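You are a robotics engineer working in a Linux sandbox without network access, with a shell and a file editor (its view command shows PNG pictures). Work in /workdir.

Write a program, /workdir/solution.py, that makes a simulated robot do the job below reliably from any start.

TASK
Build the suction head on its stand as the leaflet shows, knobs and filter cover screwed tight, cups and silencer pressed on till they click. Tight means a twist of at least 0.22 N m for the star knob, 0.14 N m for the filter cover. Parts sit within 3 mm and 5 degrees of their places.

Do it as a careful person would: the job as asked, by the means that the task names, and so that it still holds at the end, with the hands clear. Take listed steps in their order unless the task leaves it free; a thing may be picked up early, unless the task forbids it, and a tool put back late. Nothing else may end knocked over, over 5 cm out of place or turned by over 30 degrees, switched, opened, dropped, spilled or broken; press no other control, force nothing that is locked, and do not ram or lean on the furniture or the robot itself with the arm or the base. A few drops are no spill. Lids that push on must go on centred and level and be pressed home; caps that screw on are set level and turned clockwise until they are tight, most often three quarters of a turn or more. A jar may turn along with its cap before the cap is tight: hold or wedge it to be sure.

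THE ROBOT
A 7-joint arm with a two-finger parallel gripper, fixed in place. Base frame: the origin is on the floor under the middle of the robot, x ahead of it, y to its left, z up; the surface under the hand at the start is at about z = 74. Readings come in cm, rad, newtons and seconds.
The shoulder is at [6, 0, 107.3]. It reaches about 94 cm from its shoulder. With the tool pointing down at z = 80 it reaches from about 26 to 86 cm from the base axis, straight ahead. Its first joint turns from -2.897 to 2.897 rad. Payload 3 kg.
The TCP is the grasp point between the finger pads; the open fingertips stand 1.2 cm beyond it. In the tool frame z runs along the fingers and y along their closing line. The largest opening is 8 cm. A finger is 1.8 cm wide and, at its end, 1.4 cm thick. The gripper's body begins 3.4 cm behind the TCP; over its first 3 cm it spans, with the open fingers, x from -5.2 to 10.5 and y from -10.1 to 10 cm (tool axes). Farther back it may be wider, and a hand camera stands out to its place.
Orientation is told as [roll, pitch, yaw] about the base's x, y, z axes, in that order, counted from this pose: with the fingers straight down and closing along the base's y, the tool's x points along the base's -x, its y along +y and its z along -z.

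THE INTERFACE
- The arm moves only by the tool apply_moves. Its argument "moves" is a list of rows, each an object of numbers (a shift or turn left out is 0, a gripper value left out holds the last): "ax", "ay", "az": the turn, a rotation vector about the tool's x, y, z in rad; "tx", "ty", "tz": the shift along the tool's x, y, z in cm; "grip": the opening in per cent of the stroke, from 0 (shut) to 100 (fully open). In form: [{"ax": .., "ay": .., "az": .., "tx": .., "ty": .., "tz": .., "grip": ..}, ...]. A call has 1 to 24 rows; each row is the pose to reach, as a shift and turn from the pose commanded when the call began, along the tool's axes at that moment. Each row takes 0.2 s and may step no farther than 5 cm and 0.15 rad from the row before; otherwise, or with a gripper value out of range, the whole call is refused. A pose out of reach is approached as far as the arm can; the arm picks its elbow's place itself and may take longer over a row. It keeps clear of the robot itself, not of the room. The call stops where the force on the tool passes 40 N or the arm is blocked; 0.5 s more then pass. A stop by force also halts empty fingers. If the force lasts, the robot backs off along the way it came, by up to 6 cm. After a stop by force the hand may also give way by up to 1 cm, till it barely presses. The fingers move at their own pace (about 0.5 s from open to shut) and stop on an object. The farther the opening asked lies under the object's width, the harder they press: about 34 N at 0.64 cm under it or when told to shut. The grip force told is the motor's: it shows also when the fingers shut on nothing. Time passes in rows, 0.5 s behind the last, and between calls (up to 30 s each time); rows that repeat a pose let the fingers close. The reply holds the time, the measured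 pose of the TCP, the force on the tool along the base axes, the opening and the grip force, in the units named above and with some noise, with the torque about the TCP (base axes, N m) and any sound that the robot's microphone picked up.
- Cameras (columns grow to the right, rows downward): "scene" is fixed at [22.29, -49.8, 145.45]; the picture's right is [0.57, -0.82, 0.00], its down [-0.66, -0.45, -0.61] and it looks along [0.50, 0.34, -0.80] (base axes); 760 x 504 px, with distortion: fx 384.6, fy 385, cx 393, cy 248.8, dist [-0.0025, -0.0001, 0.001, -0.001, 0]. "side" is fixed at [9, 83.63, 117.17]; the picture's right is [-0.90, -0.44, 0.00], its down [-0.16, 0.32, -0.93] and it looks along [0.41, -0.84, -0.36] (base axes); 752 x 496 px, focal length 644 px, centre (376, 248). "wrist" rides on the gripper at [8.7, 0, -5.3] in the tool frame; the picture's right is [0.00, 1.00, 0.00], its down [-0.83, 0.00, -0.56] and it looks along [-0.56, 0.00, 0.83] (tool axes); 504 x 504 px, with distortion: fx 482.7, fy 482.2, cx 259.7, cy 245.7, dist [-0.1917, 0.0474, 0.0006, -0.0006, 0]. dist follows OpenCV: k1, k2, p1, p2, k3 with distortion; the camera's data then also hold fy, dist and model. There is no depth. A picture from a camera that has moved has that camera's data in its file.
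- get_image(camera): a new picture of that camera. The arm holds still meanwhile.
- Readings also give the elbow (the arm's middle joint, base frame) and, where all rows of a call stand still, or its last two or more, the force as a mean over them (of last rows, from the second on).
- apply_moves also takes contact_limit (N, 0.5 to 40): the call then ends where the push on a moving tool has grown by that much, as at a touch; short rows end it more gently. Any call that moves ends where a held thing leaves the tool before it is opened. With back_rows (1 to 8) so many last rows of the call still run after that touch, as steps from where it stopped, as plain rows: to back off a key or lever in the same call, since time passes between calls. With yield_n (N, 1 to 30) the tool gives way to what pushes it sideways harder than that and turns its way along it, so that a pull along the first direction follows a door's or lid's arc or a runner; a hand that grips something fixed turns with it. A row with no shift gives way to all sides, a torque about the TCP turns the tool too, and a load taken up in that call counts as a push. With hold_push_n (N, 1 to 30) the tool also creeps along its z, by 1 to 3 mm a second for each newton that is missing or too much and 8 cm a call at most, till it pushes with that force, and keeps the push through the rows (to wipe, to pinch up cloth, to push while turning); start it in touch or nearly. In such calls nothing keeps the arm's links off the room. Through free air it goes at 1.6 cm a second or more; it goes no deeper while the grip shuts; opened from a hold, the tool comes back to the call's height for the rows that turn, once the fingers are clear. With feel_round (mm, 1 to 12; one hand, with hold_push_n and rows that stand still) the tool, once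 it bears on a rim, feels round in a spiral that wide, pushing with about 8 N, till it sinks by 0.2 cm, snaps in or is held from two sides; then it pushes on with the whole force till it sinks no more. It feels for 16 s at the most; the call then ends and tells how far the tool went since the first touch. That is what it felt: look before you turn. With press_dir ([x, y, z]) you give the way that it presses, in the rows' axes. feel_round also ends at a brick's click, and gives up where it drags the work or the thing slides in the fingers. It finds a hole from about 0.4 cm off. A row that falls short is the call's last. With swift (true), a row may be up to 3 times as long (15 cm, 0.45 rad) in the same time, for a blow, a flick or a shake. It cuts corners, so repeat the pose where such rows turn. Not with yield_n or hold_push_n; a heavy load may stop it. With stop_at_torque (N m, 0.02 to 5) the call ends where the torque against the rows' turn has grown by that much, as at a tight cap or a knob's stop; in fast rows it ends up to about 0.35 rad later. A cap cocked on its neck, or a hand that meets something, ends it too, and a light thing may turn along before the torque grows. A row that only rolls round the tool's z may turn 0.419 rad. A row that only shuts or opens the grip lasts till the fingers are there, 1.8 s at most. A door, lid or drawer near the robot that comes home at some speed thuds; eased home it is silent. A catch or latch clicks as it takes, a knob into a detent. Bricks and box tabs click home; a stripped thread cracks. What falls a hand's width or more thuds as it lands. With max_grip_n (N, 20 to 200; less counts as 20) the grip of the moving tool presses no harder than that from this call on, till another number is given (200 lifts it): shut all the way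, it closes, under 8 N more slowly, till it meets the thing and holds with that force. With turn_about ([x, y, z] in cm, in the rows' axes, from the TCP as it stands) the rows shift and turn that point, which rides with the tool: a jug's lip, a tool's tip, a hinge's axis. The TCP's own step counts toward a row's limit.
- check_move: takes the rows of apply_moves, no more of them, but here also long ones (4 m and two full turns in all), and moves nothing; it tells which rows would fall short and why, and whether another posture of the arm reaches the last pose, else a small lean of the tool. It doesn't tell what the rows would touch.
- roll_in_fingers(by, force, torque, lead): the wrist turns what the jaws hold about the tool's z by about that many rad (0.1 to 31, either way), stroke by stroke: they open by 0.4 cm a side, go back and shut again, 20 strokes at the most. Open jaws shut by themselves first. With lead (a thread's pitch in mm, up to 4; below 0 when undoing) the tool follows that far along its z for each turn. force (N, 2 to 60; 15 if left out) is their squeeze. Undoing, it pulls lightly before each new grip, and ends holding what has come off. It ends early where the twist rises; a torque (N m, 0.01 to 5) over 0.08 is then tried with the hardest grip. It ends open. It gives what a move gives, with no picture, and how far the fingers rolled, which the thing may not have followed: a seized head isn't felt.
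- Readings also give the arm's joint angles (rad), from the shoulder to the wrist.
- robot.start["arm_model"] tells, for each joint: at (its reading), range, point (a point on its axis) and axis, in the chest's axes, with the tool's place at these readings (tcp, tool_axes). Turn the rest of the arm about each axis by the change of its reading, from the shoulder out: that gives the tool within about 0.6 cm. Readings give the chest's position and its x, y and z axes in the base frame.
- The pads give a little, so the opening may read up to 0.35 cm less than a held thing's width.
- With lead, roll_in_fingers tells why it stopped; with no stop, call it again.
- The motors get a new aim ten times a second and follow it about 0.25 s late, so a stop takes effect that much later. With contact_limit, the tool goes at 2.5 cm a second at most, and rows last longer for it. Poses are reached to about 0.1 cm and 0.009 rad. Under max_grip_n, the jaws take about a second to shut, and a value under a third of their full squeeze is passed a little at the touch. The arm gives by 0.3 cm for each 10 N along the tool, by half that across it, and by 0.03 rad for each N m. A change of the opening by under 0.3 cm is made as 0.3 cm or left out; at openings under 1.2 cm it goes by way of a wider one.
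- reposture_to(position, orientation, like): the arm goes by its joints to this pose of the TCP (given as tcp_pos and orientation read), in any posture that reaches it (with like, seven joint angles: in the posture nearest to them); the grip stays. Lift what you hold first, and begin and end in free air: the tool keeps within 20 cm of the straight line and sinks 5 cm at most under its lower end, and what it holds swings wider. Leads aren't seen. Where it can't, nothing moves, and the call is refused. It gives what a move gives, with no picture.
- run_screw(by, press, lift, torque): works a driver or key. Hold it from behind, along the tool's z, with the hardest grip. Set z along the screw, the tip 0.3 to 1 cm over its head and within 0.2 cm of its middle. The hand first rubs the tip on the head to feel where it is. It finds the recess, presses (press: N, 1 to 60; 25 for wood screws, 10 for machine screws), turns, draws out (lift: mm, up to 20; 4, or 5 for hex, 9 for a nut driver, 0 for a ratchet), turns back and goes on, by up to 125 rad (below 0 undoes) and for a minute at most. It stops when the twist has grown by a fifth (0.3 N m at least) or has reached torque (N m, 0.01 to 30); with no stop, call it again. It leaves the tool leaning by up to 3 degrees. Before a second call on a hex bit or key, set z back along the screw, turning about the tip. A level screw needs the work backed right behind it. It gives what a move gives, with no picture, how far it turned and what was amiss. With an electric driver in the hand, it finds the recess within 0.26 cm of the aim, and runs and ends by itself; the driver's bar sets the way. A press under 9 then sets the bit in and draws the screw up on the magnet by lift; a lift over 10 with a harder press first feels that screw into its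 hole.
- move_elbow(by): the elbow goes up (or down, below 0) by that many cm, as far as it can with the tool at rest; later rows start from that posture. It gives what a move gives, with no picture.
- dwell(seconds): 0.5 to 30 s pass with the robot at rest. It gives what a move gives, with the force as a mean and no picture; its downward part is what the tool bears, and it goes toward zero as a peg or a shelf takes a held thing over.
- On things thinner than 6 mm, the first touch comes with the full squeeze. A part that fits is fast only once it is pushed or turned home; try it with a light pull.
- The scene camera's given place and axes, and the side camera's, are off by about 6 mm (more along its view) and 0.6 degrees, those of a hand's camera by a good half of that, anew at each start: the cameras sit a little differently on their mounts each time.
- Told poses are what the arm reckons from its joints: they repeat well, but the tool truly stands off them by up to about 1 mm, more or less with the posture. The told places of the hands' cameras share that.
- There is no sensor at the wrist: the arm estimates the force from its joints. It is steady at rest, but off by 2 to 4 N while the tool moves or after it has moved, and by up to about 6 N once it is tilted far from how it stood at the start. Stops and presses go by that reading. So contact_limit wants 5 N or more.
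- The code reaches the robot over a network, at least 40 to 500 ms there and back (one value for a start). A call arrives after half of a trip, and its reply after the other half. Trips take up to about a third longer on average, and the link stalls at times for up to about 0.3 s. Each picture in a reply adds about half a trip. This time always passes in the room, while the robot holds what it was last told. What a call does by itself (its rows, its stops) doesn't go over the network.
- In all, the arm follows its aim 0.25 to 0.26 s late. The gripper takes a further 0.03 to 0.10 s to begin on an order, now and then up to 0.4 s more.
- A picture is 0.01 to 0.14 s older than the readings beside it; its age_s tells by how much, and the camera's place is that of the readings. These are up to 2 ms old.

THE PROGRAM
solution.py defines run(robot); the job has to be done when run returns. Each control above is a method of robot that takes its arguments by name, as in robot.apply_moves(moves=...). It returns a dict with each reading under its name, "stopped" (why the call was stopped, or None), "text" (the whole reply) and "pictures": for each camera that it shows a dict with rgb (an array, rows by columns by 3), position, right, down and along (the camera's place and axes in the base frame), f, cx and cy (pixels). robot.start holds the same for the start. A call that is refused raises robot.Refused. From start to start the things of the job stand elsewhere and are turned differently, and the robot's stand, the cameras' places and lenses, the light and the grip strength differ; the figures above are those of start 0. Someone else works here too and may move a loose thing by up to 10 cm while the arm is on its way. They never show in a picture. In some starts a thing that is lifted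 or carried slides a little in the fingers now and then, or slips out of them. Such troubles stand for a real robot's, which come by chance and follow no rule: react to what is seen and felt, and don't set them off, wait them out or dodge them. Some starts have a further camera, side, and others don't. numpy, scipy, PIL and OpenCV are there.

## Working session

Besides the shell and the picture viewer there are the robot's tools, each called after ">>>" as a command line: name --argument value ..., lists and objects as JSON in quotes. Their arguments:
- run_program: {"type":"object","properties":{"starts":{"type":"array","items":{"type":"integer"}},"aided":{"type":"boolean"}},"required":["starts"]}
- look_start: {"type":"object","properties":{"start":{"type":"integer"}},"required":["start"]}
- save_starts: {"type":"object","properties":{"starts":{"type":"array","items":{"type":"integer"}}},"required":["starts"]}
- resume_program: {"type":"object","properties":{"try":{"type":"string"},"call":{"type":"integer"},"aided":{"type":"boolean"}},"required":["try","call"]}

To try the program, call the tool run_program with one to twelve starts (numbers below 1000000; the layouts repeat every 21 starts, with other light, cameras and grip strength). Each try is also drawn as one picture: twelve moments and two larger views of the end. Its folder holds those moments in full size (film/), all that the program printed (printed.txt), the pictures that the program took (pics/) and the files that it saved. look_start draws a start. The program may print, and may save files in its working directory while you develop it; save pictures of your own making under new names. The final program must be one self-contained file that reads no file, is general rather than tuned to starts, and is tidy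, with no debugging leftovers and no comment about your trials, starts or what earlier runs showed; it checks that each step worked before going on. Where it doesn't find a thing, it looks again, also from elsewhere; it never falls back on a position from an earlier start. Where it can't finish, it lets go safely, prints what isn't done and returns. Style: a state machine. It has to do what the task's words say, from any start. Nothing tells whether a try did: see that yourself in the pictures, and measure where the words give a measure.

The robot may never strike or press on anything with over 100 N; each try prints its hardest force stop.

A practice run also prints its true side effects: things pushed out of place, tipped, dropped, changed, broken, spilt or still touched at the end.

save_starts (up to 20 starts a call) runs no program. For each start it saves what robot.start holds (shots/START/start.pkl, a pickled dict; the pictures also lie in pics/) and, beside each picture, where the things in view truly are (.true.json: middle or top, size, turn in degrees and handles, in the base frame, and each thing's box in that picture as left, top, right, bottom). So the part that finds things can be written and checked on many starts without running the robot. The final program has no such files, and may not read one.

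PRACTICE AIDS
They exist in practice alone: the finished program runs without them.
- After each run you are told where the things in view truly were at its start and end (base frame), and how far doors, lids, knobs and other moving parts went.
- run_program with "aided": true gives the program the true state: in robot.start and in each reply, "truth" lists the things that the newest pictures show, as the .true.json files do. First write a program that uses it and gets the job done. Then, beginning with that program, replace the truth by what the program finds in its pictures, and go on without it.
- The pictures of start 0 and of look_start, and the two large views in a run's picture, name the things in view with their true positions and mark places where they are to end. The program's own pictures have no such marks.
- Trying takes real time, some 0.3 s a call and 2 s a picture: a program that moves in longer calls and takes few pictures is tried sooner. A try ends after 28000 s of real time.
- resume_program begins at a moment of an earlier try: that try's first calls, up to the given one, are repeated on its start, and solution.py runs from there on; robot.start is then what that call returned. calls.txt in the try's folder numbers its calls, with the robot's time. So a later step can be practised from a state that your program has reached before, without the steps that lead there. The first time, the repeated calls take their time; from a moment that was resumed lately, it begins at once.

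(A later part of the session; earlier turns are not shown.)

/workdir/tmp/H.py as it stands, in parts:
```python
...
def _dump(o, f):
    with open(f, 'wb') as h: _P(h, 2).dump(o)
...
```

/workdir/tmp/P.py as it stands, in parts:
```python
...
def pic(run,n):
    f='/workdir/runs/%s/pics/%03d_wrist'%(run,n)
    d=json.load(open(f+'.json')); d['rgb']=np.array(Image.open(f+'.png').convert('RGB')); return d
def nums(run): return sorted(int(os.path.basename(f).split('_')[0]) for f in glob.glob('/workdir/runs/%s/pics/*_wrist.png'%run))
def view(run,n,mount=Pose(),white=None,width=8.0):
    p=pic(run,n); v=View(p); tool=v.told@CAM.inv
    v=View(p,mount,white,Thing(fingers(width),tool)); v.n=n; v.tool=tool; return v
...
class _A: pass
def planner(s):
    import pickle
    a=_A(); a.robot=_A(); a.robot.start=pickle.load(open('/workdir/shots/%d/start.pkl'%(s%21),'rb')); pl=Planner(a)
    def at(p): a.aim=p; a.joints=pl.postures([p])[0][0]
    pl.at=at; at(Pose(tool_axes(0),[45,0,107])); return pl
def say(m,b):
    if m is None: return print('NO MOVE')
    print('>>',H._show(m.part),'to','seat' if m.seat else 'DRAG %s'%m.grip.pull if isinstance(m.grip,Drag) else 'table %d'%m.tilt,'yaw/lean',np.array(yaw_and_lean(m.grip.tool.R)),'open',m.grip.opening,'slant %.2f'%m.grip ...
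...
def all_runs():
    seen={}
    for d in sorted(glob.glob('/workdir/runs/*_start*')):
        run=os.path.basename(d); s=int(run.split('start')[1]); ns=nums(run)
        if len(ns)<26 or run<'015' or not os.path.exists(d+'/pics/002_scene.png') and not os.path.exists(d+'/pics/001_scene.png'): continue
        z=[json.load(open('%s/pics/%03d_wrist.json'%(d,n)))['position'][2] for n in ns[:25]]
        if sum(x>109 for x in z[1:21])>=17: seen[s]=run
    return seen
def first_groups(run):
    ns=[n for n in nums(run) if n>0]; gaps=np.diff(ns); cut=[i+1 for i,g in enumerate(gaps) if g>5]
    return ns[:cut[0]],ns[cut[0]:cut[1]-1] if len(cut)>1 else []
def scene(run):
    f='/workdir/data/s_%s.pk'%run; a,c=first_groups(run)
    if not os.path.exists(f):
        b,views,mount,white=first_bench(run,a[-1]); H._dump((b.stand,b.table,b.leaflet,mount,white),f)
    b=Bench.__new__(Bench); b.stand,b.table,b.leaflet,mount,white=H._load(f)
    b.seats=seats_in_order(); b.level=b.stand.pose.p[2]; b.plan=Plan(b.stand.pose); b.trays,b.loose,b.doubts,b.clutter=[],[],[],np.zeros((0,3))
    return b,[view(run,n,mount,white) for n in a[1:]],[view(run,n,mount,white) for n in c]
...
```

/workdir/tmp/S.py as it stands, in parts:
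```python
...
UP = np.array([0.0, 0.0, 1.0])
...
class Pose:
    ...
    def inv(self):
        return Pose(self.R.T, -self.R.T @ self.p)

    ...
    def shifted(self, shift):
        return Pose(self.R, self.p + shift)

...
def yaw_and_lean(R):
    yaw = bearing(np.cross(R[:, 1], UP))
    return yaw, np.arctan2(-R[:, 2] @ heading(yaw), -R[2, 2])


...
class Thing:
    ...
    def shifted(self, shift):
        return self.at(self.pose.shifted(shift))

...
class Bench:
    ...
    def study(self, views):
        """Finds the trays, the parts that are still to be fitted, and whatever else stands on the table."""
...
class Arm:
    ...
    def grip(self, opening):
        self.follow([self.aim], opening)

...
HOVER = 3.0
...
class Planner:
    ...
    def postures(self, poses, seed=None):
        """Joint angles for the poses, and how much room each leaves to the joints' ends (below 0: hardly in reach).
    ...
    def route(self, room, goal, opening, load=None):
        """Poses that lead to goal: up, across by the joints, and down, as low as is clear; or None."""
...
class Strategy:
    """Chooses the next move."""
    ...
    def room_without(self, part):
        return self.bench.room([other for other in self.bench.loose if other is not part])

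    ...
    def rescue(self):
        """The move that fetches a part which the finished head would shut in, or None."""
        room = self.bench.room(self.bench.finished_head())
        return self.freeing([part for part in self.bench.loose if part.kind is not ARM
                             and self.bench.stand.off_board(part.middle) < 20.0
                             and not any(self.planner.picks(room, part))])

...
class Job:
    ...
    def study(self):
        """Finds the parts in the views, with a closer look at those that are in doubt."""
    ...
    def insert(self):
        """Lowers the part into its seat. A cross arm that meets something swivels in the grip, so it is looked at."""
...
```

```bash
cd /workdir; cat > tmp/y9.py <<'E'
import sys,time; sys.path.insert(0,'/workdir/tmp')
from P import *
print(sorted((int(np.max([pic(r,n)['rgb'].max() for n in first_groups(r)[0][-8:]])),s) for s,r in all_runs().items())[:12])
run='028_start101'; b,views,close=scene(run); mount=views[0].told.inv@views[0].pose; white=views[0].photo.white
views=[view(run,n,mount,white) for n in nums(run) if 160<=n<=233]; b.study(views)
pl=planner(101); S=Strategy(pl,b)
for whim in (0,0.6,1.2):
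    pl.whim=whim; m=S.rescue(); say(m,b); room=S.room_without(m.part); print('down',m.down.p,yaw_and_lean(m.down.R))
    pl.at(m.grip.standoff); print('q',pl.arm.joints, 'goal',pl.postures([m.down]))
    w=pl.route(room,m.down.shifted(HOVER*UP),m.part.kind.width,m.grip.held); print(w and len(w))
    if not w: H._dump((b,m),'tmp/r101.pk')
E
python3 tmp/y9.py
```

```text
[(251, 41), (255, 0), (255, 1), (255, 2), (255, 3), (255, 4), (255, 5), (255, 6), (255, 7), (255, 8), (255, 9), (255, 10)]
>> collar [41.99 41.82 74.5 ] t0 to table 0 yaw/lean [2.6 0.6] open 3.5 slant 0.00 at [-3.96 10.81  0.5 ] tool [41.99 41.82 75.65]
down [68.35  9.01 75.64] (np.float64(-0.5235987755982996), np.float64(0.6000000000000002))
q [ 1.34  0.49 -0.29  2.16 -0.77  0.7  -0.87] goal (array([[-0.01,  1.01,  0.08,  1.31,  0.25,  1.35,  0.46]]), array([0.57]))
None
>> collar [41.99 41.82 74.5 ] t0 to table 0 yaw/lean [2.87 0.6 ] open 3.5 slant 0.00 at [-3.96 10.81  0.5 ] tool [41.99 41.82 75.65]
down [49.55  7.81 75.64] (np.float64(-0.5235987755982995), np.float64(0.6))
q [ 1.4   0.45 -0.38  2.27 -0.98  0.51 -0.92] goal (array([[-0.04,  0.57,  0.1 ,  2.18,  0.33,  0.94,  0.32]]), array([0.76]))
35
>> collar [41.99 41.82 74.5 ] t0 to table 0 yaw/lean [2.87 0.6 ] open 3.5 slant 0.00 at [-3.96 10.81  0.5 ] tool [41.99 41.82 75.65]
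down [ 59.54 -17.79  75.64] (np.float64(-0.5235987755982995), np.float64(0.6))
q [ 1.4   0.45 -0.38  2.27 -0.98  0.51 -0.92] goal (array([[-0.37,  0.87,  0.02,  1.57,  0.08,  1.3 ,  0.13]]), array([0.71]))
34
```

```bash
cd /workdir; wc -l src/*.py; cat build.py; ls tmp | head -150
```

```text
   295 src/a_base.py
    63 src/b_kin.py
   222 src/c_models.py
   253 src/d_vision.py
   394 src/d_vision2.py
    90 src/e_arm.py
   501 src/f_plan.py
   512 src/g_job.py
  2330 total
import glob,sys
src='\n\n'.join(open(f).read().rstrip('\n')+'\n' for f in sorted(glob.glob('/workdir/src/*.py')))
h=open('/workdir/dev/harness.py').read()
open('/workdir/tmp/S.py','w').write(src)
open('/workdir/tmp/H.py','w').write(src+h)
if len(sys.argv)>1:
    open('/workdir/solution.py','w').write(src if sys.argv[1]=='final' else src+'\n\n'+h.replace('#CFG#','_CFG.update(%s)'%(sys.argv[2] if len(sys.argv)>2 else '')))
D.py
H.py
HD.py
H_old.py
J.py
L.sh
P.py
P1.pkl
R.sh
S.py
TR.pkl
__pycache__
a.png
a.txt
a1.txt
a148.png
a2.txt
a867.png
b.png
b.txt
b102.pk
b103.pk
b104_148.pk
b104_867.pk
b105.pk
c.png
cal.py
cmp.py
cmp_H.pk
cmp_H_old.pk
dev.py
e1.py
ed.py
final_028.py
geo.py
geo1.py
geo2.py
kin1.py
mem.py
mem2.py
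o.png
o1
o102
o103
o2
r101.pk
sc0.png
sc12.png
sc14.png
sc16.png
sc20.png
sc4.png
sc8.png
sheet.py
src_ctx4
src_ctx5
src_ctx6
src_ctx7
src_ctx9
src_pre_tidy
stands.pkl
state_1150.pk
state_1382.pk
t1.py
t10.py
t11.py
t12.py
t13.py
t14.py
t15.py
t16.py
t17.py
t18.py
t19.py
t2.py
t20.py
t21.py
t22.py
t23.py
t24.py
t25.py
t25a.txt
t25b.txt
t26.py
t27.py
t3.py
t4.py
t5.py
t6.py
t7.py
t8.py
t9.py
tri.py
truth.txt
u1.py
u2.py
u3.py
u4.py
u5.py
u6.py
u7.py
util.py
v1.py
v2.py
v3.py
v4.py
w1.py
w2.py
w3.py
w4.py
w5.py
w6.py
x1.py
x2.py
x3.py
x4.py
x5.py
x6.py
y1.py
y2.py
y3.py
y4.py
y5.py
y5_a
y6.py
y7.py
y8.py
y9.py
```

```bash
cd /workdir; cat src/a_base.py src/c_models.py
```

```text
"""Builds the suction head on its stand, as a state machine (class Job, at the end).

The wrist camera surveys the table, and models of the stand, the trays and the parts are fitted to its pictures.
Each part is then taken, set upright first if need be, aligned over its seat, felt into it, and screwed or pressed on.
After any setback the table is surveyed anew. Lengths are in cm, angles in rad unless they are called tilts.
"""
import collections
import copy
import functools
import itertools
from dataclasses import dataclass, replace

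import cv2
import numpy as np
from scipy import ndimage
from scipy.spatial.transform import Rotation

UP = np.array([0.0, 0.0, 1.0])
TOOL_DOWN = np.diag([-1.0, 1.0, -1.0])


# ---------------------------------------------------------------- geometry

def first(pair):
    return pair[0]


def unit(v):
    v = np.asarray(v, float)
    return v / (np.linalg.norm(v, axis=-1, keepdims=True) + 1e-12)


def turn(rotvec):
    return cv2.Rodrigues(np.array(rotvec, float))[0]


def turn_z(angle):
    return turn([0.0, 0.0, angle])


def rotvec_of(R):
    return Rotation.from_matrix(R).as_rotvec()


def heading(angle):
    return np.array([np.cos(angle), np.sin(angle), 0.0])


def bearing(v):
    return np.arctan2(v[1], v[0])


def wrap(angle, period=2 * np.pi):
    return (angle + period / 2) % period - period / 2


def angle_between(a, b):
    return np.arccos(np.clip(unit(a) @ unit(b), -1.0, 1.0))


def turn_onto(a, b):
    """The shortest rotation that takes direction a to direction b."""
    axis = np.cross(a, b)
    if np.linalg.norm(axis) < 1e-6:
        axis = np.cross(a, np.eye(3)[np.argmin(np.abs(a))])
    return turn(unit(axis) * angle_between(a, b))


class Pose:
    """A rigid transform: rotation R and position p."""

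    def __init__(self, R=None, p=(0.0, 0.0, 0.0)):
        self.R = np.eye(3) if R is None else np.array(R, float)
        self.p = np.array(p, float)

    def __matmul__(self, other):
        return Pose(self.R @ other.R, self.R @ other.p + self.p)

    def __call__(self, points):
        return np.asarray(points, float) @ self.R.T + self.p

    @property
    def inv(self):
        return Pose(self.R.T, -self.R.T @ self.p)

    @property
    def axis(self):
        return self.R[:, 2]

    def shifted(self, shift):
        return Pose(self.R, self.p + shift)

    def nudged(self, x):
        """Shifted by x[:3] and turned about its own origin by x[3:], both in the outer frame."""
        return Pose(turn(x[3:6]) @ self.R, self.p + x[:3])

    def back(self, distance):
        return self.shifted(-distance * self.axis)

    def turned_about(self, point, R):
        return Pose(R @ self.R, R @ (self.p - point) + point)


# ---------------------------------------------------------------- solids

class Lathe:
    """A solid of revolution about a vertical line through (x, y); section is its (radius, height) outline."""

    CELL = 0.02
    RIM = 1.0

    def __init__(self, section, x=0.0, y=0.0, outlined=True):
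        self.section = np.array(section, float)
        self.centre = np.array([x, y, 0.0])
        self.outlined = outlined
        self.radius = self.section[:, 0].max()
        self.low, self.high = self.section[:, 1].min(), self.section[:, 1].max()
        self.corner = np.array([-self.radius - self.RIM, self.low - self.RIM])
        size = np.array([2 * self.radius, self.high - self.low]) + 2 * self.RIM
        solid = np.zeros((size[::-1] / self.CELL).astype(int) + 1, np.uint8)
        for side in (1, -1):
            outline = (self.section * [side, 1] - self.corner) / self.CELL
            cv2.fillPoly(solid, [np.round(outline).astype(np.int32)], 1)
        outside = cv2.distanceTransform(1 - solid, cv2.DIST_L2, 5)
        self.field = (outside - cv2.distanceTransform(solid, cv2.DIST_L2, 5)) * self.CELL

    def distance(self, points):
        r = np.hypot(points[..., 0] - self.centre[0], points[..., 1] - self.centre[1])
        h = points[..., 2]
        r_in = np.minimum(r, self.radius + self.RIM - self.CELL)
        h_in = np.clip(h, self.low - self.RIM, self.high + self.RIM - self.CELL)
        column = ((r_in - self.corner[0]) / self.CELL + 0.5).astype(int)
        row = ((h_in - self.corner[1]) / self.CELL + 0.5).astype(int)
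        return self.field[row, column] + np.hypot(r - r_in, h - h_in)

    def ring(self, r, h, count):
        a = np.arange(count) * 2 * np.pi / count
        return np.stack([r * np.cos(a), r * np.sin(a), np.full(count, h)], 1) + self.centre

    def edges(self, eye):
        """Points and tangents of the rims and of the flanks as seen from eye."""
        points, tangents = [], []
        eye = eye - self.centre
        for r, h in self.section:
            if r > 0.01:
                ring = self.ring(r, h, 12 + 6 * int(r * 3.1))
                points.append(ring)
                tangents.append(unit(np.roll(ring, -1, 0) - np.roll(ring, 1, 0)))
        for (r0, h0), (r1, h1) in zip(self.section, self.section[1:]):
            if h1 - h0 > 0.17 and min(r0, r1) > 0.01:
                touch = (r0 + (r1 - r0) / (h1 - h0) * (eye[2] - h0)) / (np.hypot(*eye[:2]) + 1e-9)
                for side in (1, -1):
                    out = heading(bearing(eye) + side * np.arccos(np.clip(touch, -1, 1)))
                    line = segment(self.centre + r0 * out + h0 * UP, self.centre + r1 * out + h1 * UP)
                    points.append(line[0])
                    tangents.append(line[1] * (abs(touch) < 1))
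        return np.vstack(points), np.vstack(tangents)

    def hulls(self):
        """Convex pieces whose union is the outer form."""
        return [np.vstack([self.ring(r0, h0, 20), self.ring(r1, h1, 20)])
                for (r0, h0), (r1, h1) in zip(self.section, self.section[1:]) if h1 > h0]

    def skin(self, step):
        rings = []
        for a, b in zip(self.section, self.section[1:]):
            for r, h in np.linspace(a, b, int(np.linalg.norm(b - a) / step) + 1, endpoint=False):
                rings.append(self.ring(r, h, int(2 * np.pi * r / step) + 1))
        return np.vstack(rings)


class Star(Lathe):
    """A disc with six lobes."""

    def swell(self, points):
        return 1 + 0.085 * np.cos(6 * np.arctan2(points[..., 1:2], points[..., :1])) * np.array([1, 1, 0])

    def distance(self, points):
        return super().distance(points / self.swell(points))

    def ring(self, r, h, count):
        points = super().ring(r, h, count)
        return points * self.swell(points)

    def edges(self, eye):
        rims = [self.ring(self.radius, h, 60) for h in (self.low, self.high)]
        return np.vstack(rims), np.vstack([unit(np.roll(rim, -1, 0) - np.roll(rim, 1, 0)) for rim in rims])


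class Box:
    """A box along the axes, from corner low to corner high."""

    def __init__(self, low, high, outlined=True):
        self.centre = (np.array(low, float) + high) / 2
        self.half = np.abs(np.array(high, float) - low) / 2
        self.outlined = outlined
        self.corners = self.centre + self.half * np.array(list(itertools.product((-1, 1), repeat=3)))
        lines = [segment(self.corners[i], self.corners[i | bit], 0.4)
                 for i in range(8) for bit in (1, 2, 4) if not i & bit]
        self.lines = tuple(np.vstack(part) for part in zip(*lines))

    def distance(self, points):
        over = [np.abs(points[..., i] - self.centre[i]) - self.half[i] for i in range(3)]
        return np.sqrt(sum(np.maximum(side, 0) ** 2 for side in over)) + np.minimum(np.max(over, axis=0), 0)

    def edges(self, eye):
        return self.lines

    def hulls(self):
        return [self.corners]

    def skin(self, step):
        ticks = [np.linspace(-h, h, int(np.ceil(2 * h / step)) + 1) for h in self.half]
        grid = np.stack(np.meshgrid(*ticks, indexing="ij"), -1).reshape(-1, 3)
        return grid[(np.abs(grid) > self.half - 1e-6).any(1)] + self.centre


def segment(a, b, step=0.2):
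    """Points along a straight line, and its direction at each."""
    a, b = np.array(a, float), np.array(b, float)
    count = max(int(np.linalg.norm(b - a) / step + 0.37), 1)
    return a + np.outer((np.arange(count) + 0.5) / count, b - a), np.tile(unit(b - a), (count, 1))


def rod(r, low, high, x=0.0, y=0.0, bore=0.0, outlined=True):
    section = [(bore, low), (r, low), (r, high), (bore, high), (bore, low)]
    return Lathe(section, x, y, outlined)


class Shape:
    """A union of solids."""

    SIGHT = np.geomspace(0.06, 14.0, 44)

    def __init__(self, *solids):
        self.solids = solids
        self.round = all(type(solid) is Lathe and not solid.centre.any() for solid in solids)
        self.corners = np.vstack(self.hulls())
        self.middle = (self.corners.min(0) + self.corners.max(0)) / 2
        self.half = self.corners.max(0) - self.middle
        self.radius = np.linalg.norm(self.corners - self.middle, axis=1).max()

    def distance(self, points):
        return np.min([solid.distance(points) for solid in self.solids], axis=0)

    def nearest(self, points, reach):
        """The distance of the nearest of points, or reach if that is less."""
        for i in (2, 0, 1):
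            points = points[np.abs(points[:, i] - self.middle[i]) < self.half[i] + reach]
        return self.distance(points).min(initial=reach) if len(points) else reach

    def hidden(self, points, eye):
        ways = unit(eye - points)
        passing = np.linalg.norm(np.cross(self.middle - points, ways), axis=1) < self.radius
        if passing.any():
            sight = points[passing, None] + ways[passing, None] * self.SIGHT[:, None]
            passing[passing] = self.distance(sight).min(1) < -0.03
        return passing

    def seen_from(self, eye, method):
        """A method's point sets for an eye that is rounded, so that they can be kept for the next time."""
        R = turn_z(bearing(eye)) if self.round else np.eye(3)
        eye = (eye - self.middle) @ R
        step = 2.0 ** np.floor(np.log2(np.linalg.norm(eye) / 16))
        return [points @ R.T for points in method(*(np.round(eye / step) * step + self.middle))]

    def edges(self, eye):
        """Points and tangents of the edges that can be seen from eye."""
        return self.seen_from(eye, self.find_edges)

    def probes(self, eye):
        """Points that lie just inside the outline as seen from eye, and points just outside it."""
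        return self.seen_from(eye, self.find_probes)

    @functools.lru_cache(5000)
    def find_edges(self, *eye):
        found = [solid.edges(np.array(eye)) for solid in self.solids if solid.outlined]
        points, tangents = (np.vstack(part) for part in zip(*found))
        seen = tangents.any(1) & ~self.hidden(points, np.array(eye))
        return np.float32(points[seen]), np.float32(tangents[seen])

    @functools.lru_cache(5000)
    def find_probes(self, *eye):
        points, tangents = self.find_edges(*eye)
        aside = 0.25 * unit(np.cross(tangents, eye - points))
        points = np.vstack([points + aside, points - aside])
        least = self.distance(points[:, None] + unit(eye - points)[:, None] * np.linspace(-4, 4, 60)[:, None]).min(1)
        return [np.float32(chosen[::len(chosen) // 60 + 1]) for chosen in (points[least < -0.08], points[least > 0.17])]

    def hulls(self):
        return [hull for solid in self.solids for hull in solid.hulls()]

    def skin(self):
        return np.vstack([solid.skin(max(0.4, self.radius / 30)) for solid in self.solids])
# ---------------------------------------------------------------- the things of the job

TABLE_HEIGHT = 74.0
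TALLEST = 30.0
STUDS = (-9.5, 9.5)
PLUNGERS = (-6.5, 6.5)
PORT, SPIGOT = -3.5, 2.5
BEAM_TOP = 7.0
BOARD_TOP = 1.0

STAND = Shape(
    Box((-5.5, -7.0, 0.0), (5.5, 7.0, BOARD_TOP)),
    rod(2.6, 0.9, 4.0, outlined=False),
    rod(3.2, 3.7, 4.6, outlined=False),
    *[rod(0.62, 0.9, 1.55, x, y, outlined=False) for x in (-4.2, 4.2) for y in (-5.7, 5.7)],
    Box((-2.4, -12.2, 4.5), (2.4, 12.2, BEAM_TOP)),
    *[Box((-2.4, y + side * 1.72, 6.6), (2.4, y + side * 2.3, 7.67)) for y in STUDS for side in (-1, 1)],
    *[rod(0.4, 6.6, 9.32, 0.0, y) for y in STUDS],
    rod(1.2, 6.6, 8.67, 0.0, PORT, bore=0.78),
    rod(1.5, 6.6, 7.79, 0.0, SPIGOT),
    rod(0.5, 7.4, 9.1, 0.0, SPIGOT))
TRAYS = (
    Shape(Box((-12.65, -10.0, 0.0), (12.65, 10.0, BOARD_TOP)),
          *[rod(r, 0.9, 1.7, x, y) for x in (-9.5, -3.15, 3.2, 9.55)
            for y, r in ((6.6, 0.32), (-0.3, 0.47), (-6.7, 0.47))]),
    Shape(Box((-10.65, -6.5, 0.0), (10.65, 6.5, BOARD_TOP)), rod(1.15, 0.9, 2.0, 7.55, 3.35, bore=0.75),
          *[rod(0.4, 0.9, 1.7, x, y) for x, y in ((7.6, -3.5), (0.1, 3.3), (-7.45, 3.3), (-7.45, -3.55))]))
LEAFLET = Shape(Box((0.0, -21.15, 0.0), (0.1, 21.15, 30.9)))
LEAFLET_LEAN = turn([0.0, np.pi / 6, 0.0])


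@dataclass(eq=False)
class Kind:
    """A kind of part. Its frame has the origin in the middle of its foot and z up, as it sits in the finished head."""

    name: str
    shape: Shape
    tint: str
    tilts: tuple                # degrees from upright at which it rests on a table
    band: tuple                 # the heights between which the pads may take it
    hold: float                 # the best height for the TCP
    width: float
    give: float = 0.45          # how much narrower it may read in the grip
    tinted: Shape = None        # the portion that has the tint, if not all of it
    posts: tuple = (0.0,)       # the places along x at which it can be taken
    period: float = 0.0         # the turn after which it looks the same; 0 if it is round
    two_way: bool = False       # either end may point up
    propped: tuple = ()         # tilts at which it can lean on a board's edge

    def fills(self, opening):
        return self.width - self.give < opening < self.width + 0.2


def turned(*section):
    return Shape(Lathe(section))


BAR = Box((-8.2, -1.5, 0.0), (8.2, 1.5, 1.0))
PLUNGER = [(0, 0.9), (0.95, 0.9), (0.95, 1.55), (0.5, 1.55), (0.5, 5.2), (0.38, 5.2), (0.38, 6.15), (0, 6.15)]
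EJECTOR = Kind(
    "ejector", turned((0, 0), (0.7, 0), (0.7, 1.55), (1.1, 1.55), (1.1, 3.35), (0.4, 3.35), (0.4, 4.17), (0, 4.17)),
    "golden", tilts=(0, 90), band=(1.55, 3.35), hold=3.15, width=2.2, propped=(70, 110))
FILTER = Kind(
    "filter element", Shape(rod(1.0, 0, 3.0, bore=0.55)),
    "pale", tilts=(0, 90), band=(0.0, 3.0), hold=2.2, width=2.0, two_way=True, propped=(68,))
SILENCER = Kind(
    "silencer",
    turned((0.45, 0), (0.86, 0), (0.86, 0.85), (0.9, 0.85), (0.9, 2.35), (0, 2.35), (0, 1.0), (0.45, 1.0), (0.45, 0)),
    "green", tilts=(0, 90, 180), band=(0.0, 2.35), hold=1.9, width=1.8, propped=(62, 118))
COVER = Kind(
    "filter cover",
    turned((1.55, 0), (2.0, 0), (2.0, 1.15), (1.84, 1.15), (1.84, 4.25), (0, 4.25), (0, 4.0), (1.55, 4.0), (1.55, 0)),
    "smoky", tilts=(0, 93, 180), band=(1.2, 4.25), hold=3.4, width=3.9, give=0.6, tinted=Shape(rod(1.84, 2.0, 4.25)))
ARM = Kind(
    "cross arm", Shape(BAR, rod(0.5, 1.0, 1.01), *[Lathe(PLUNGER, x) for x in PLUNGERS]),
    "blue", tilts=(0, 100), band=(1.8, 5.2), hold=4.3, width=1.0, tinted=Shape(BAR), posts=PLUNGERS, period=np.pi,
    propped=(22,))
KNOB = Kind(
    "star knob", Shape(rod(0.88, 0, 1.6), Star([(0, 1.6), (1.63, 1.6), (1.63, 2.45), (0, 2.45)])),
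    "dark", tilts=(0, 65, 180), band=(1.6, 2.45), hold=2.6, width=3.55, give=0.85, period=np.pi / 3)
SPRING = Kind(
    "spring", turned((0.6, 0), *[(0.73, h) for h in np.linspace(0, 2.6, 17)], (0.6, 2.6), (0.6, 0)),
    "wiry", tilts=(0, 90), band=(0.0, 2.6), hold=2.1, width=1.5, tinted=Shape(rod(0.8, 0, 2.6)), two_way=True,
    propped=(65,))
COLLAR = Kind(
    "collar", Shape(rod(1.07, 0, 1.0, bore=0.6)),
    "golden", tilts=(0, 90), band=(0.0, 1.0), hold=1.35, width=2.15, two_way=True, propped=(45,))
CUP = Kind(
    "cup",
    turned((0, 0), (0.8, 0), (0.8, 1.0), (1.79, 1.5), (1.05, 2.0), (2.0, 2.68), (0.3, 2.68), (0.3, 2.3), (0, 2.3)),
    "orange", tilts=(0, 60, 180), band=(1.3, 2.7), hold=2.5, width=4.0, give=2.0)


class Thing:
    """A shape at a pose."""

    def __init__(self, shape, pose):
        self.shape, self.pose = shape, pose

    @property
    def middle(self):
        return self.pose(self.shape.middle)

    def at(self, pose):
        moved = copy.copy(self)
        moved.pose = pose
        return moved

    def shifted(self, shift):
        return self.at(self.pose.shifted(shift))

    def placed(self, frame):
        """This thing, given in a frame, in the frame's surroundings."""
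        return self.at(frame @ self.pose)

    def distance(self, points):
        return self.shape.distance(self.pose.inv(points))

    def hides(self, points, eye):
        return self.shape.hidden(self.pose.inv(points), self.pose.inv(eye))

    def edges(self, eye):
        points, tangents = self.shape.edges(self.pose.inv(eye))
        return self.pose(points), tangents @ self.pose.R.T

    def skin(self):
        return self.pose(self.shape.skin)

    def off_board(self, points):
        """How far points lie outside the board that this tray or stand has for a foot, as seen from above."""
        over = np.abs(self.pose.inv(points)) - self.shape.solids[0].half
        return np.maximum(over[..., 0], over[..., 1])

    def board_rim(self):
        """Points round the sides of that board, a little under its top."""
        board = self.shape.solids[0]
        points = np.vstack([board.corners, board.lines[0]])
        return self.pose(points[points[:, 2] > BOARD_TOP - 0.01] - 0.3 * UP)


class Part(Thing):
    """One of the parts to be fitted."""

    def __init__(self, kind, pose):
        super().__init__(kind.shape, pose)
        self.kind = kind

    @property
    def tilt(self):
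        tilt = angle_between(self.pose.axis, UP)
        return min(tilt, np.pi - tilt) if self.kind.two_way else tilt

    @property
    def standing(self):
        return abs(self.pose.axis[2]) > 0.99

    def flipped(self):
        return self.at(self.pose @ Pose().turned_about(self.shape.middle, turn([np.pi, 0.0, 0.0])))

    def probes(self, eye):
        return [self.pose(points) for points in (self.kind.tinted or self.shape).probes(self.pose.inv(eye))]


@dataclass(eq=False)
class Seat:
    """The place of a part on the stand, or on the part in another seat."""

    kind: Kind
    carrier: object             # the seat of the part that carries it, or None for the stand
    x: float
    y: float
    entry: float                # the height of its foot where it begins to go on,
    rest: float                 # where it rests when let go,
    home: float                 # and where it ends
    twist: float = 0.0          # N m that it has to be screwed to
    clicks: bool = False
    part: Part = None
    turned: float = 0.0         # rad that the part has been screwed on so far
    done: bool = False

    @property
    def fastened(self):
        return bool(self.twist) or self.clicks


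def seats_in_order():
    """The leaflet's steps."""
    ejector = Seat(EJECTOR, None, 0.0, PORT, 8.67, 7.05, 7.05)
    arms = [Seat(ARM, None, 0.0, y, 9.32, BEAM_TOP, BEAM_TOP) for y in STUDS]
    plungers = list(itertools.product(arms, PLUNGERS))
    return [ejector,
            Seat(FILTER, None, 0.0, SPIGOT, 9.1, 7.8, 7.8),
            Seat(COVER, None, 0.0, SPIGOT, 10.8, 7.43, BEAM_TOP, twist=0.14),
            Seat(SILENCER, ejector, 0.0, 0.0, 4.17, 3.6, 3.35, clicks=True),
            *arms,
            *[Seat(KNOB, None, 0.0, y, 9.32, 8.92, 8.0, twist=0.22) for y in STUDS],
            *[Seat(SPRING, arm, x, 0.0, 6.15, 1.57, 1.57) for arm, x in plungers],
            *[Seat(COLLAR, arm, x, 0.0, 6.15, 4.2, 4.2) for arm, x in plungers],
            *[Seat(CUP, arm, x, 0.0, 6.15, 5.45, 5.2, clicks=True) for arm, x in plungers]]


# ---------------------------------------------------------------- the hand

FULL_OPENING = 8.0
FINGERTIP = 1.2
LENS = np.array([8.7, 0.0, -5.3])
SIGHT_LINE = unit([-0.56, 0.0, 0.83])
HAND_BODY = Shape(
    Box((-2.4, -10.4, -7.0), (2.4, 10.4, -3.1)),
    Box((-3.4, -10.6, -16.0), (3.4, 10.6, -5.5)),
    Box((-4.8, -4.8, -21.0), (4.8, 4.8, -9.8)),
    Box((-5.5, -2.0, -9.0), (0.0, 2.0, -4.2)),
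    Box((7.2, -1.9, -8.8), (11.3, 1.9, -4.6)),
    Box((0.0, -1.0, -11.0), (8.0, 1.0, -6.6)))


@functools.lru_cache(200)
def fingers(opening):
    """The two fingers at that opening, in the tool frame."""
    steps = ((0.9, 1.4, -0.8, FINGERTIP), (1.0, 2.0, -1.9, -0.8), (1.1, 2.7, -3.6, -1.9))
    return Shape(*[Box((-half, side * opening / 2, back), (half, side * (opening / 2 + thick), front))
                   for side in (-1, 1) for half, thick, back, front in steps])
```

```bash
cd /workdir; cat src/b_kin.py src/d_vision.py
```

```text
# ---------------------------------------------------------------- arm model

def tool_axes(yaw, lean=0.0):
    """Tool axes with the camera facing along yaw; a positive lean lifts the camera and tips the fingers toward it."""
    return turn_z(yaw) @ turn([0.0, lean, 0.0]) @ TOOL_DOWN


def yaw_and_lean(R):
    yaw = bearing(np.cross(R[:, 1], UP))
    return yaw, np.arctan2(-R[:, 2] @ heading(yaw), -R[2, 2])


class Kinematics:
    """Forward and inverse kinematics for many poses at once."""

    MARGIN = 0.04

    def __init__(self, start):
        model = start["arm_model"]
        chest = Pose(np.array(start["chest axes"]).T, start["chest position"])
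        self.at = np.array(model["at"])
        self.low, self.high = np.array(model["range"]).T
        self.points = chest(model["point"])
        self.axes = unit(np.array(model["axis"]) @ chest.R.T)
        self.tool = chest @ Pose(Rotation.from_matrix(np.array(model["tool_axes"]).T).as_matrix(), model["tcp"])
        self.shoulder = self.points[0]
        self.cross = np.cross(np.eye(3), self.axes[:, None])

    def forward(self, q):
        """Tool axes and position, and each joint's point and axis."""
        R, p = np.tile(np.eye(3), (len(q), 1, 1)), np.zeros((len(q), 3))
        points, axes = [], []
        for angle, point, axis, K in zip((q - self.at).T, self.points, self.axes, self.cross):
            points.append(R @ point + p)
            axes.append(R @ axis)
            R = R @ (np.eye(3) + np.sin(angle)[:, None, None] * K + (1 - np.cos(angle))[:, None, None] * (K @ K))
            p = points[-1] - R @ point
        return R @ self.tool.R, R @ self.tool.p + p, np.stack(points, 1), np.stack(axes, 1)

    def easy_posture(self, R, p, twist=0.0):
        """Elbow up, the arm in one upright plane with the tool, the forearm twisted by so much."""
        q = np.tile([0.0, 0.3, 0.0, 1.9, twist, 0.9, 0.0], (len(p), 1))
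        wrist = p - 20.0 * R[:, :, 2] - self.shoulder
        q[:, 0] = np.arctan2(wrist[:, 1], wrist[:, 0])
        yaw = np.arctan2(-R[:, 0, 1], R[:, 1, 1])
        middle = (self.low[6] + self.high[6]) / 2
        q[:, 6] = wrap(q[:, 0] - yaw - twist - middle) + middle
        return q

    def solve(self, R, p, q):
        """Joint angles for these tool poses, sought from q, and which of the poses are reached."""
        for _ in range(40):
            R_now, p_now, points, axes = self.forward(q)
            error = np.hstack([(p - p_now) / 30.0, Rotation.from_matrix(R @ R_now.transpose(0, 2, 1)).as_rotvec()])
            if np.abs(error).max() < 1e-4:
                break
            J = np.concatenate([np.cross(axes, p_now[:, None] - points) / 30.0, axes], 2)
            room = np.minimum(q - self.low, self.high - q) - self.MARGIN
            free = J * np.clip((room - 0.06) / 0.3, 0.03, 1.0)[:, :, None]
            step = free @ np.linalg.solve(J.transpose(0, 2, 1) @ free + 1e-3 * np.eye(6), error[:, :, None])
            step = step[:, :, 0] / np.maximum(np.abs(step).max(1) / 0.4, 1.0)
            q = np.clip(q + step, self.low + self.MARGIN, self.high - self.MARGIN)
        return q, np.abs(error).max(1) < 2e-3
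# ---------------------------------------------------------------- pictures

LEAST_LIKENESS = 0.4
COLOURS = {  # the range of hue, and that of saturation
    "blue": (205, 232, 0.42, 2.0), "orange": (3, 29, 0.5, 2.0), "golden": (33, 63, 0.24, 2.0),
    "green": (95, 170, 0.27, 2.0), "smoky": (175, 228, 0.075, 0.42)}


def within(x, low, high, soft):
    """1 where x lies between low and high, falling to 0 over soft."""
    return np.clip(np.minimum(x - low, high - x) / soft + 0.5, 0.0, 1.0)


def sample(image, uv, method=cv2.INTER_LINEAR):
    """The image at pixels uv, an array of any shape by 2."""
    pixels = uv.reshape(-1, 2).astype(np.float32)
    padded = np.resize(pixels, (-(-len(pixels) // 256) or 1, 256, 2))
    values = cv2.remap(image, padded, None, method)
    return values.reshape(-1, *image.shape[2:])[:len(pixels)].reshape(*uv.shape[:-1], *image.shape[2:])


def lattice(reach, step):
    """Offsets in a plane within reach of the origin, the nearest first."""
    ticks = np.arange(-int(reach / step), int(reach / step) + 1) * step
    offsets = np.stack(np.meshgrid(ticks, ticks), -1).reshape(-1, 2)
    lengths = np.linalg.norm(offsets, axis=1)
    return offsets[np.argsort(lengths, kind="stable")[:(lengths <= reach).sum()]]


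class Photo:
    """A picture's pixels and what is worked out from them; white is the colour of the bare table."""

    def __init__(self, rgb, white):
        self.rgb = np.asarray(rgb, np.uint8)
        self.white = np.float32(np.median(self.rgb, (0, 1)) if white is None else white)

    @functools.lru_cache(1)
    def hsv(self):
        return cv2.split(cv2.cvtColor(cv2.GaussianBlur(self.rgb / self.white, (0, 0), 0.7), cv2.COLOR_RGB2HSV))

    @functools.lru_cache(4)
    def slopes(self):
        tone = np.sqrt(self.rgb / self.white + 0.03) * 256
        return cv2.Scharr(tone, -1, 1, 0) / 32, cv2.Scharr(tone, -1, 0, 1) / 32

    @functools.lru_cache(6)
    def grain(self):
        """Cosine and sine of twice the edges' direction, scaled from 0 on plain ground to 1 on a clear edge."""
        du, dv = self.slopes()
        mean = np.full((1, 3), 1 / 3)
        x, y = (cv2.GaussianBlur(cv2.transform(image, mean), (0, 0), 0.7) for image in (du * du - dv * dv, 2 * du * dv))
        scale = cv2.magnitude(x, y) + 12.0
        return cv2.merge([x / scale, y / scale])

    def busy(self):
        return np.float16(cv2.GaussianBlur(cv2.magnitude(*cv2.split(self.grain())), (0, 0), 1.0))

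    def bare(self):
        """A mask of the wide stretches of plain grey."""
        plain = ((self.busy < 0.45) & (self.hsv()[1] < 0.13)).astype(np.uint8)
        plain = cv2.morphologyEx(plain, cv2.MORPH_OPEN, np.ones((9, 9)))
        _, labels, stats, _ = cv2.connectedComponentsWithStats(plain)
        return plain & (stats[:, 4] > 6000)[labels]

    @functools.lru_cache(8)
    def tint(self, name):
        """How well each pixel suits a kind of surface, from 0 to 1."""
        hue, saturation, value = self.hsv()
        if name in COLOURS:
            low, high, least, most = COLOURS[name]
            return within(hue, low, high, 6) * within(saturation, least, most, min(0.6 * least, 0.15))
        grey = within(saturation, -1, 0.2, 0.1)
        if name == "dark":
            return grey * within(value, -1, 0.8, 0.45)
        if name == "pale":
            return grey * (0.15 + 0.85 * within(value / cv2.blur(value, (71, 71)), 1.15, 9, 0.2))
        detail = cv2.GaussianBlur(np.abs(value - cv2.GaussianBlur(value, (0, 0), 1.6)), (0, 0), 1.3)
        return grey * within(detail, 0.028, 9, 0.025)


class View:
    """A photo and the camera that took it."""

    def __init__(self, picture, mount=Pose(), white=None, hand=None):
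        axes = np.stack([picture["right"], picture["down"], picture["along"]], 1)
        self.told = Pose(Rotation.from_matrix(axes).as_matrix(), picture["position"])
        self.pose = self.told @ mount
        self.focal = np.array([picture["f"], picture.get("fy", picture["f"])])
        self.middle = np.array([picture["cx"], picture["cy"]])
        self.lens = np.array(picture.get("dist", np.zeros(5)), float)
        self.photo = Photo(picture["rgb"], white)
        self.open = cv2.erode(1 - self.cover([hand] if hand else []), np.ones((7, 7)), borderValue=0)

    def cover(self, things):
        """A mask of the pixels that the things take up."""
        mask = np.zeros(self.photo.rgb.shape[:2], np.uint8)
        for thing in things:
            for hull in thing.shape.hulls():
                cv2.fillConvexPoly(mask, cv2.convexHull(self.pixels(thing.pose(hull)).astype(np.int32)), 1)
        return mask

    def without(self, things):
        """The same view, blind to what lies on or behind the things."""
        rest = copy.copy(self)
        rest.open = self.open & cv2.erode(1 - self.cover(things), np.ones((5, 5)))
        return rest

    def traced(self, things):
        """A mask of the pixels on and next to the things' edges."""
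        mask = np.zeros_like(self.open)
        for thing in things:
            points, tangents = thing.edges(self.pose.p)
            strokes = self.pixels(np.stack([points - 0.3 * tangents, points + 0.3 * tangents], 1))
            cv2.polylines(mask, np.round(strokes).astype(np.int32), False, 1, 8)
        return mask

    def pixels(self, points):
        local = self.pose.inv(points)
        x, y = np.moveaxis(np.clip(local[..., :2] / np.maximum(local[..., 2:], 0.1), -1.5, 1.5), -1, 0)
        k1, k2, p1, p2, k3 = self.lens
        r2 = x * x + y * y
        gain = 1 + r2 * (k1 + r2 * (k2 + r2 * k3))
        bent = [x * gain + 2 * p1 * x * y + p2 * (r2 + 2 * x * x), y * gain + 2 * p2 * x * y + p1 * (r2 + 2 * y * y)]
        return np.stack(bent, -1) * self.focal + self.middle

    def shows(self, points, blockers=()):
        """Which points are in the picture, and behind neither the fingers nor the blockers."""
        seen = sample(self.open, self.pixels(points), cv2.INTER_NEAREST) > 0
        for blocker in blockers:
            if seen.any():
                seen[seen] = ~blocker.hides(points[seen], self.pose.p)
        return seen

    def point_at(self, uv, height):
        """Where the sight line through a pixel is at that height."""
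        ideal = cv2.undistortPoints((np.reshape(uv, (1, 1, 2)) - self.middle) / self.focal, np.eye(3), self.lens)
        ray = self.pose.R @ np.append(ideal, 1.0)
        return self.pose.p + ray * (height - self.pose.p[2]) / min(ray[2], -0.05)

    def outline(self, points, tangents):
        """The pixels of edge points, and the edges' normals in the picture."""
        uv = self.pixels(points)
        return uv, unit(self.pixels(points + 0.01 * tangents) - uv)[..., ::-1] * [1, -1]

    def agreement(self, uv, normals):
        """How well the picture's edges run along the given ones, from -1 to 1."""
        grain = sample(self.photo.grain(), uv)
        nu, nv = normals[..., 0], normals[..., 1]
        return grain[..., 0] * (nu * nu - nv * nv) + grain[..., 1] * 2 * nu * nv

    def best_shift(self, uv, normals, reach):
        """The shift in pixels, within reach, that lays these edges on the picture's."""
        shifts = lattice(reach, 1.5)
        few = slice(None, None, len(uv) // 200 + 1)
        return shifts[self.agreement(uv[few] + shifts[:, None], normals[few]).sum(1).argmax()]

    def nearest_edges(self, uv, normals, reach):
        """How many pixels along each normal the picture's edge lies, and how clear it is."""
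        steps = np.arange(-reach - 0.5, reach + 0.51, 0.5)
        du, dv = (sample(slope, uv[:, None] + normals[:, None] * steps[:, None], cv2.INTER_CUBIC)
                  for slope in self.photo.slopes())
        nu, nv = normals[:, 0, None, None], normals[:, 1, None, None]
        across, along = np.linalg.norm(du * nu + dv * nv, axis=2), np.linalg.norm(du * nv - dv * nu, axis=2)
        middle = across[:, 1:-1]
        peak = (middle >= across[:, :-2]) & (middle > across[:, 2:]) & (middle > np.maximum(2 * along[:, 1:-1], 3))
        merit = peak * np.sqrt(np.minimum(middle, 30)) * np.exp(-(steps[1:-1] / reach) ** 2)
        rows, best = np.arange(len(uv)), merit.argmax(1)
        a, b, c = (across[rows, best + i] for i in range(3))
        found = merit[rows, best] > 0
        gaps = steps[best + 1] + 0.25 * (a - c) / np.minimum(a - 2 * b + c, -1e-6)
        return found * gaps, found * np.minimum(b / 15, 1)

    def edge_gaps(self, thing, reach, blockers=()):
        """A thing's edge points; for each the pixels to the picture's edge, a weight, and pixels per cm moved."""
        points, tangents = thing.edges(self.pose.p)
        seen = self.shows(points, blockers)
        points, (uv, normals) = points[seen], self.outline(points[seen], tangents[seen])
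        shift, near = (self.best_shift(uv, normals, reach), 4) if reach > 6 else (np.zeros(2), reach)
        gaps, clear = self.nearest_edges(uv + shift, normals, near)
        weights = clear / (1 + (4 * gaps / near) ** 2)
        rates = ((self.pixels(points[:, None] + 0.01 * np.eye(3)) - uv[:, None]) * normals[:, None]).sum(2) / 0.01
        return points, gaps + normals @ shift, weights / (1 + weights.sum() / 60), rates


def fit(thing, views, spread, reaches, blockers=(), frame=None):
    """The thing moved onto its edges in the views; spread is how far it may be off, in cm and rad in that frame."""
    frame = frame or Pose(p=thing.middle)
    basis, middle = np.kron(np.eye(2), frame.R), frame.p
    stiffness = basis @ np.diag(1 / np.square(spread)) @ basis.T
    x, moved = np.zeros(6), thing
    for reach in reaches:
        H, g = stiffness.copy(), -stiffness @ x
        for view in views:
            points, gaps, weights, rates = view.edge_gaps(moved, reach, blockers)
            J = np.hstack([rates, np.cross(points - middle - x[:3], rates)])
            H += J.T @ (weights[:, None] * J)
            g += J.T @ (weights * gaps)
        x += np.linalg.solve(H, g)
        moved = thing.at(thing.pose.turned_about(middle, turn(x[3:])).shifted(x[:3]))
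    return moved


def calibrate(stand, views, height_spread):
    """The stand, and the wrist camera's offset from its told place, that fit the stand's edges in all views."""
    stiffness = np.diag(1 / np.square([2.0, 2.0, height_spread, 1e-4, 1e-4, 0.1] + [0.3, 0.3, 0.6] + [0.007] * 3))
    x, moved = np.zeros(12), stand
    for reach in (40, 24, 16, 10, 8, 4, 3, 3, 2, 2, 1.5):
        H, g = stiffness.copy(), -stiffness @ x
        for view in views:
            points, gaps, weights, rates = view.edge_gaps(moved, reach)
            own = rates @ view.pose.R
            J = np.hstack([rates, np.cross(points - moved.pose.p, rates), -own, -np.cross(view.pose.inv(points), own)])
            H += J.T @ (weights[:, None] * J)
            g += J.T @ (weights * gaps)
        x += np.linalg.solve(H, g)
        moved, mount = stand.at(stand.pose.nudged(x[:6])), Pose().nudged(x[6:])
        for view in views:
            view.pose = view.told @ mount
    return moved, mount


def table_colour(stand, views):
    """The colour of the table round the stand."""
    ring = stand.pose([[x, y, 0.0] for x in range(-16, 17) for y in range(-20, 21) if abs(x) > 7])
    return np.median([np.median(sample(view.photo.rgb, view.pixels(ring[view.shows(ring)])), 0) for view in views], 0)


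def blobs(mask, least=4):
    """The middles of the mask's patches, largest first."""
    _, _, stats, middles = cv2.connectedComponentsWithStats(mask.astype(np.uint8))
    return [middles[i] for i in 1 + np.argsort(-stats[1:, 4]) if stats[i, 4] >= least]


def stand_guess(view):
    """The best match for the stand round any brass spot in the picture: (score, pose)."""
    hue, saturation, value = view.photo.hsv()
    points, tangents = STAND.edges(np.array([0.0, 0.0, 200.0]))
    top = points[:, 2] > BEAM_TOP - 0.2
    points, tangents = points[top] - [0.0, SPIGOT, 0.0], tangents[top]
    turns = np.array([turn_z(a) for a in np.arange(0, 2 * np.pi, 0.035)]).transpose(0, 2, 1)
    best = (0.0, Pose())
    for spot in blobs((hue > 30) & (hue < 65) & (saturation > 0.3) & (value > 0.4))[:60]:
        foot = view.point_at(spot, TABLE_HEIGHT + 8.0) - 8.0 * UP
        if 25 < np.hypot(*foot[:2]) < 90:
            uv, normals = view.outline(foot + points @ turns, tangents @ turns)
            for shift in itertools.product((-2, 0, 2), repeat=2):
                scores = view.agreement(uv + shift, normals).mean(1)
                if scores.max() > best[0]:
                    R, spigot = turns[scores.argmax()].T, view.point_at(spot + shift, TABLE_HEIGHT + 8.0)
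                    best = (scores.max(), Pose(R, spigot - R @ [0.0, SPIGOT, 8.0]))
    return best
```

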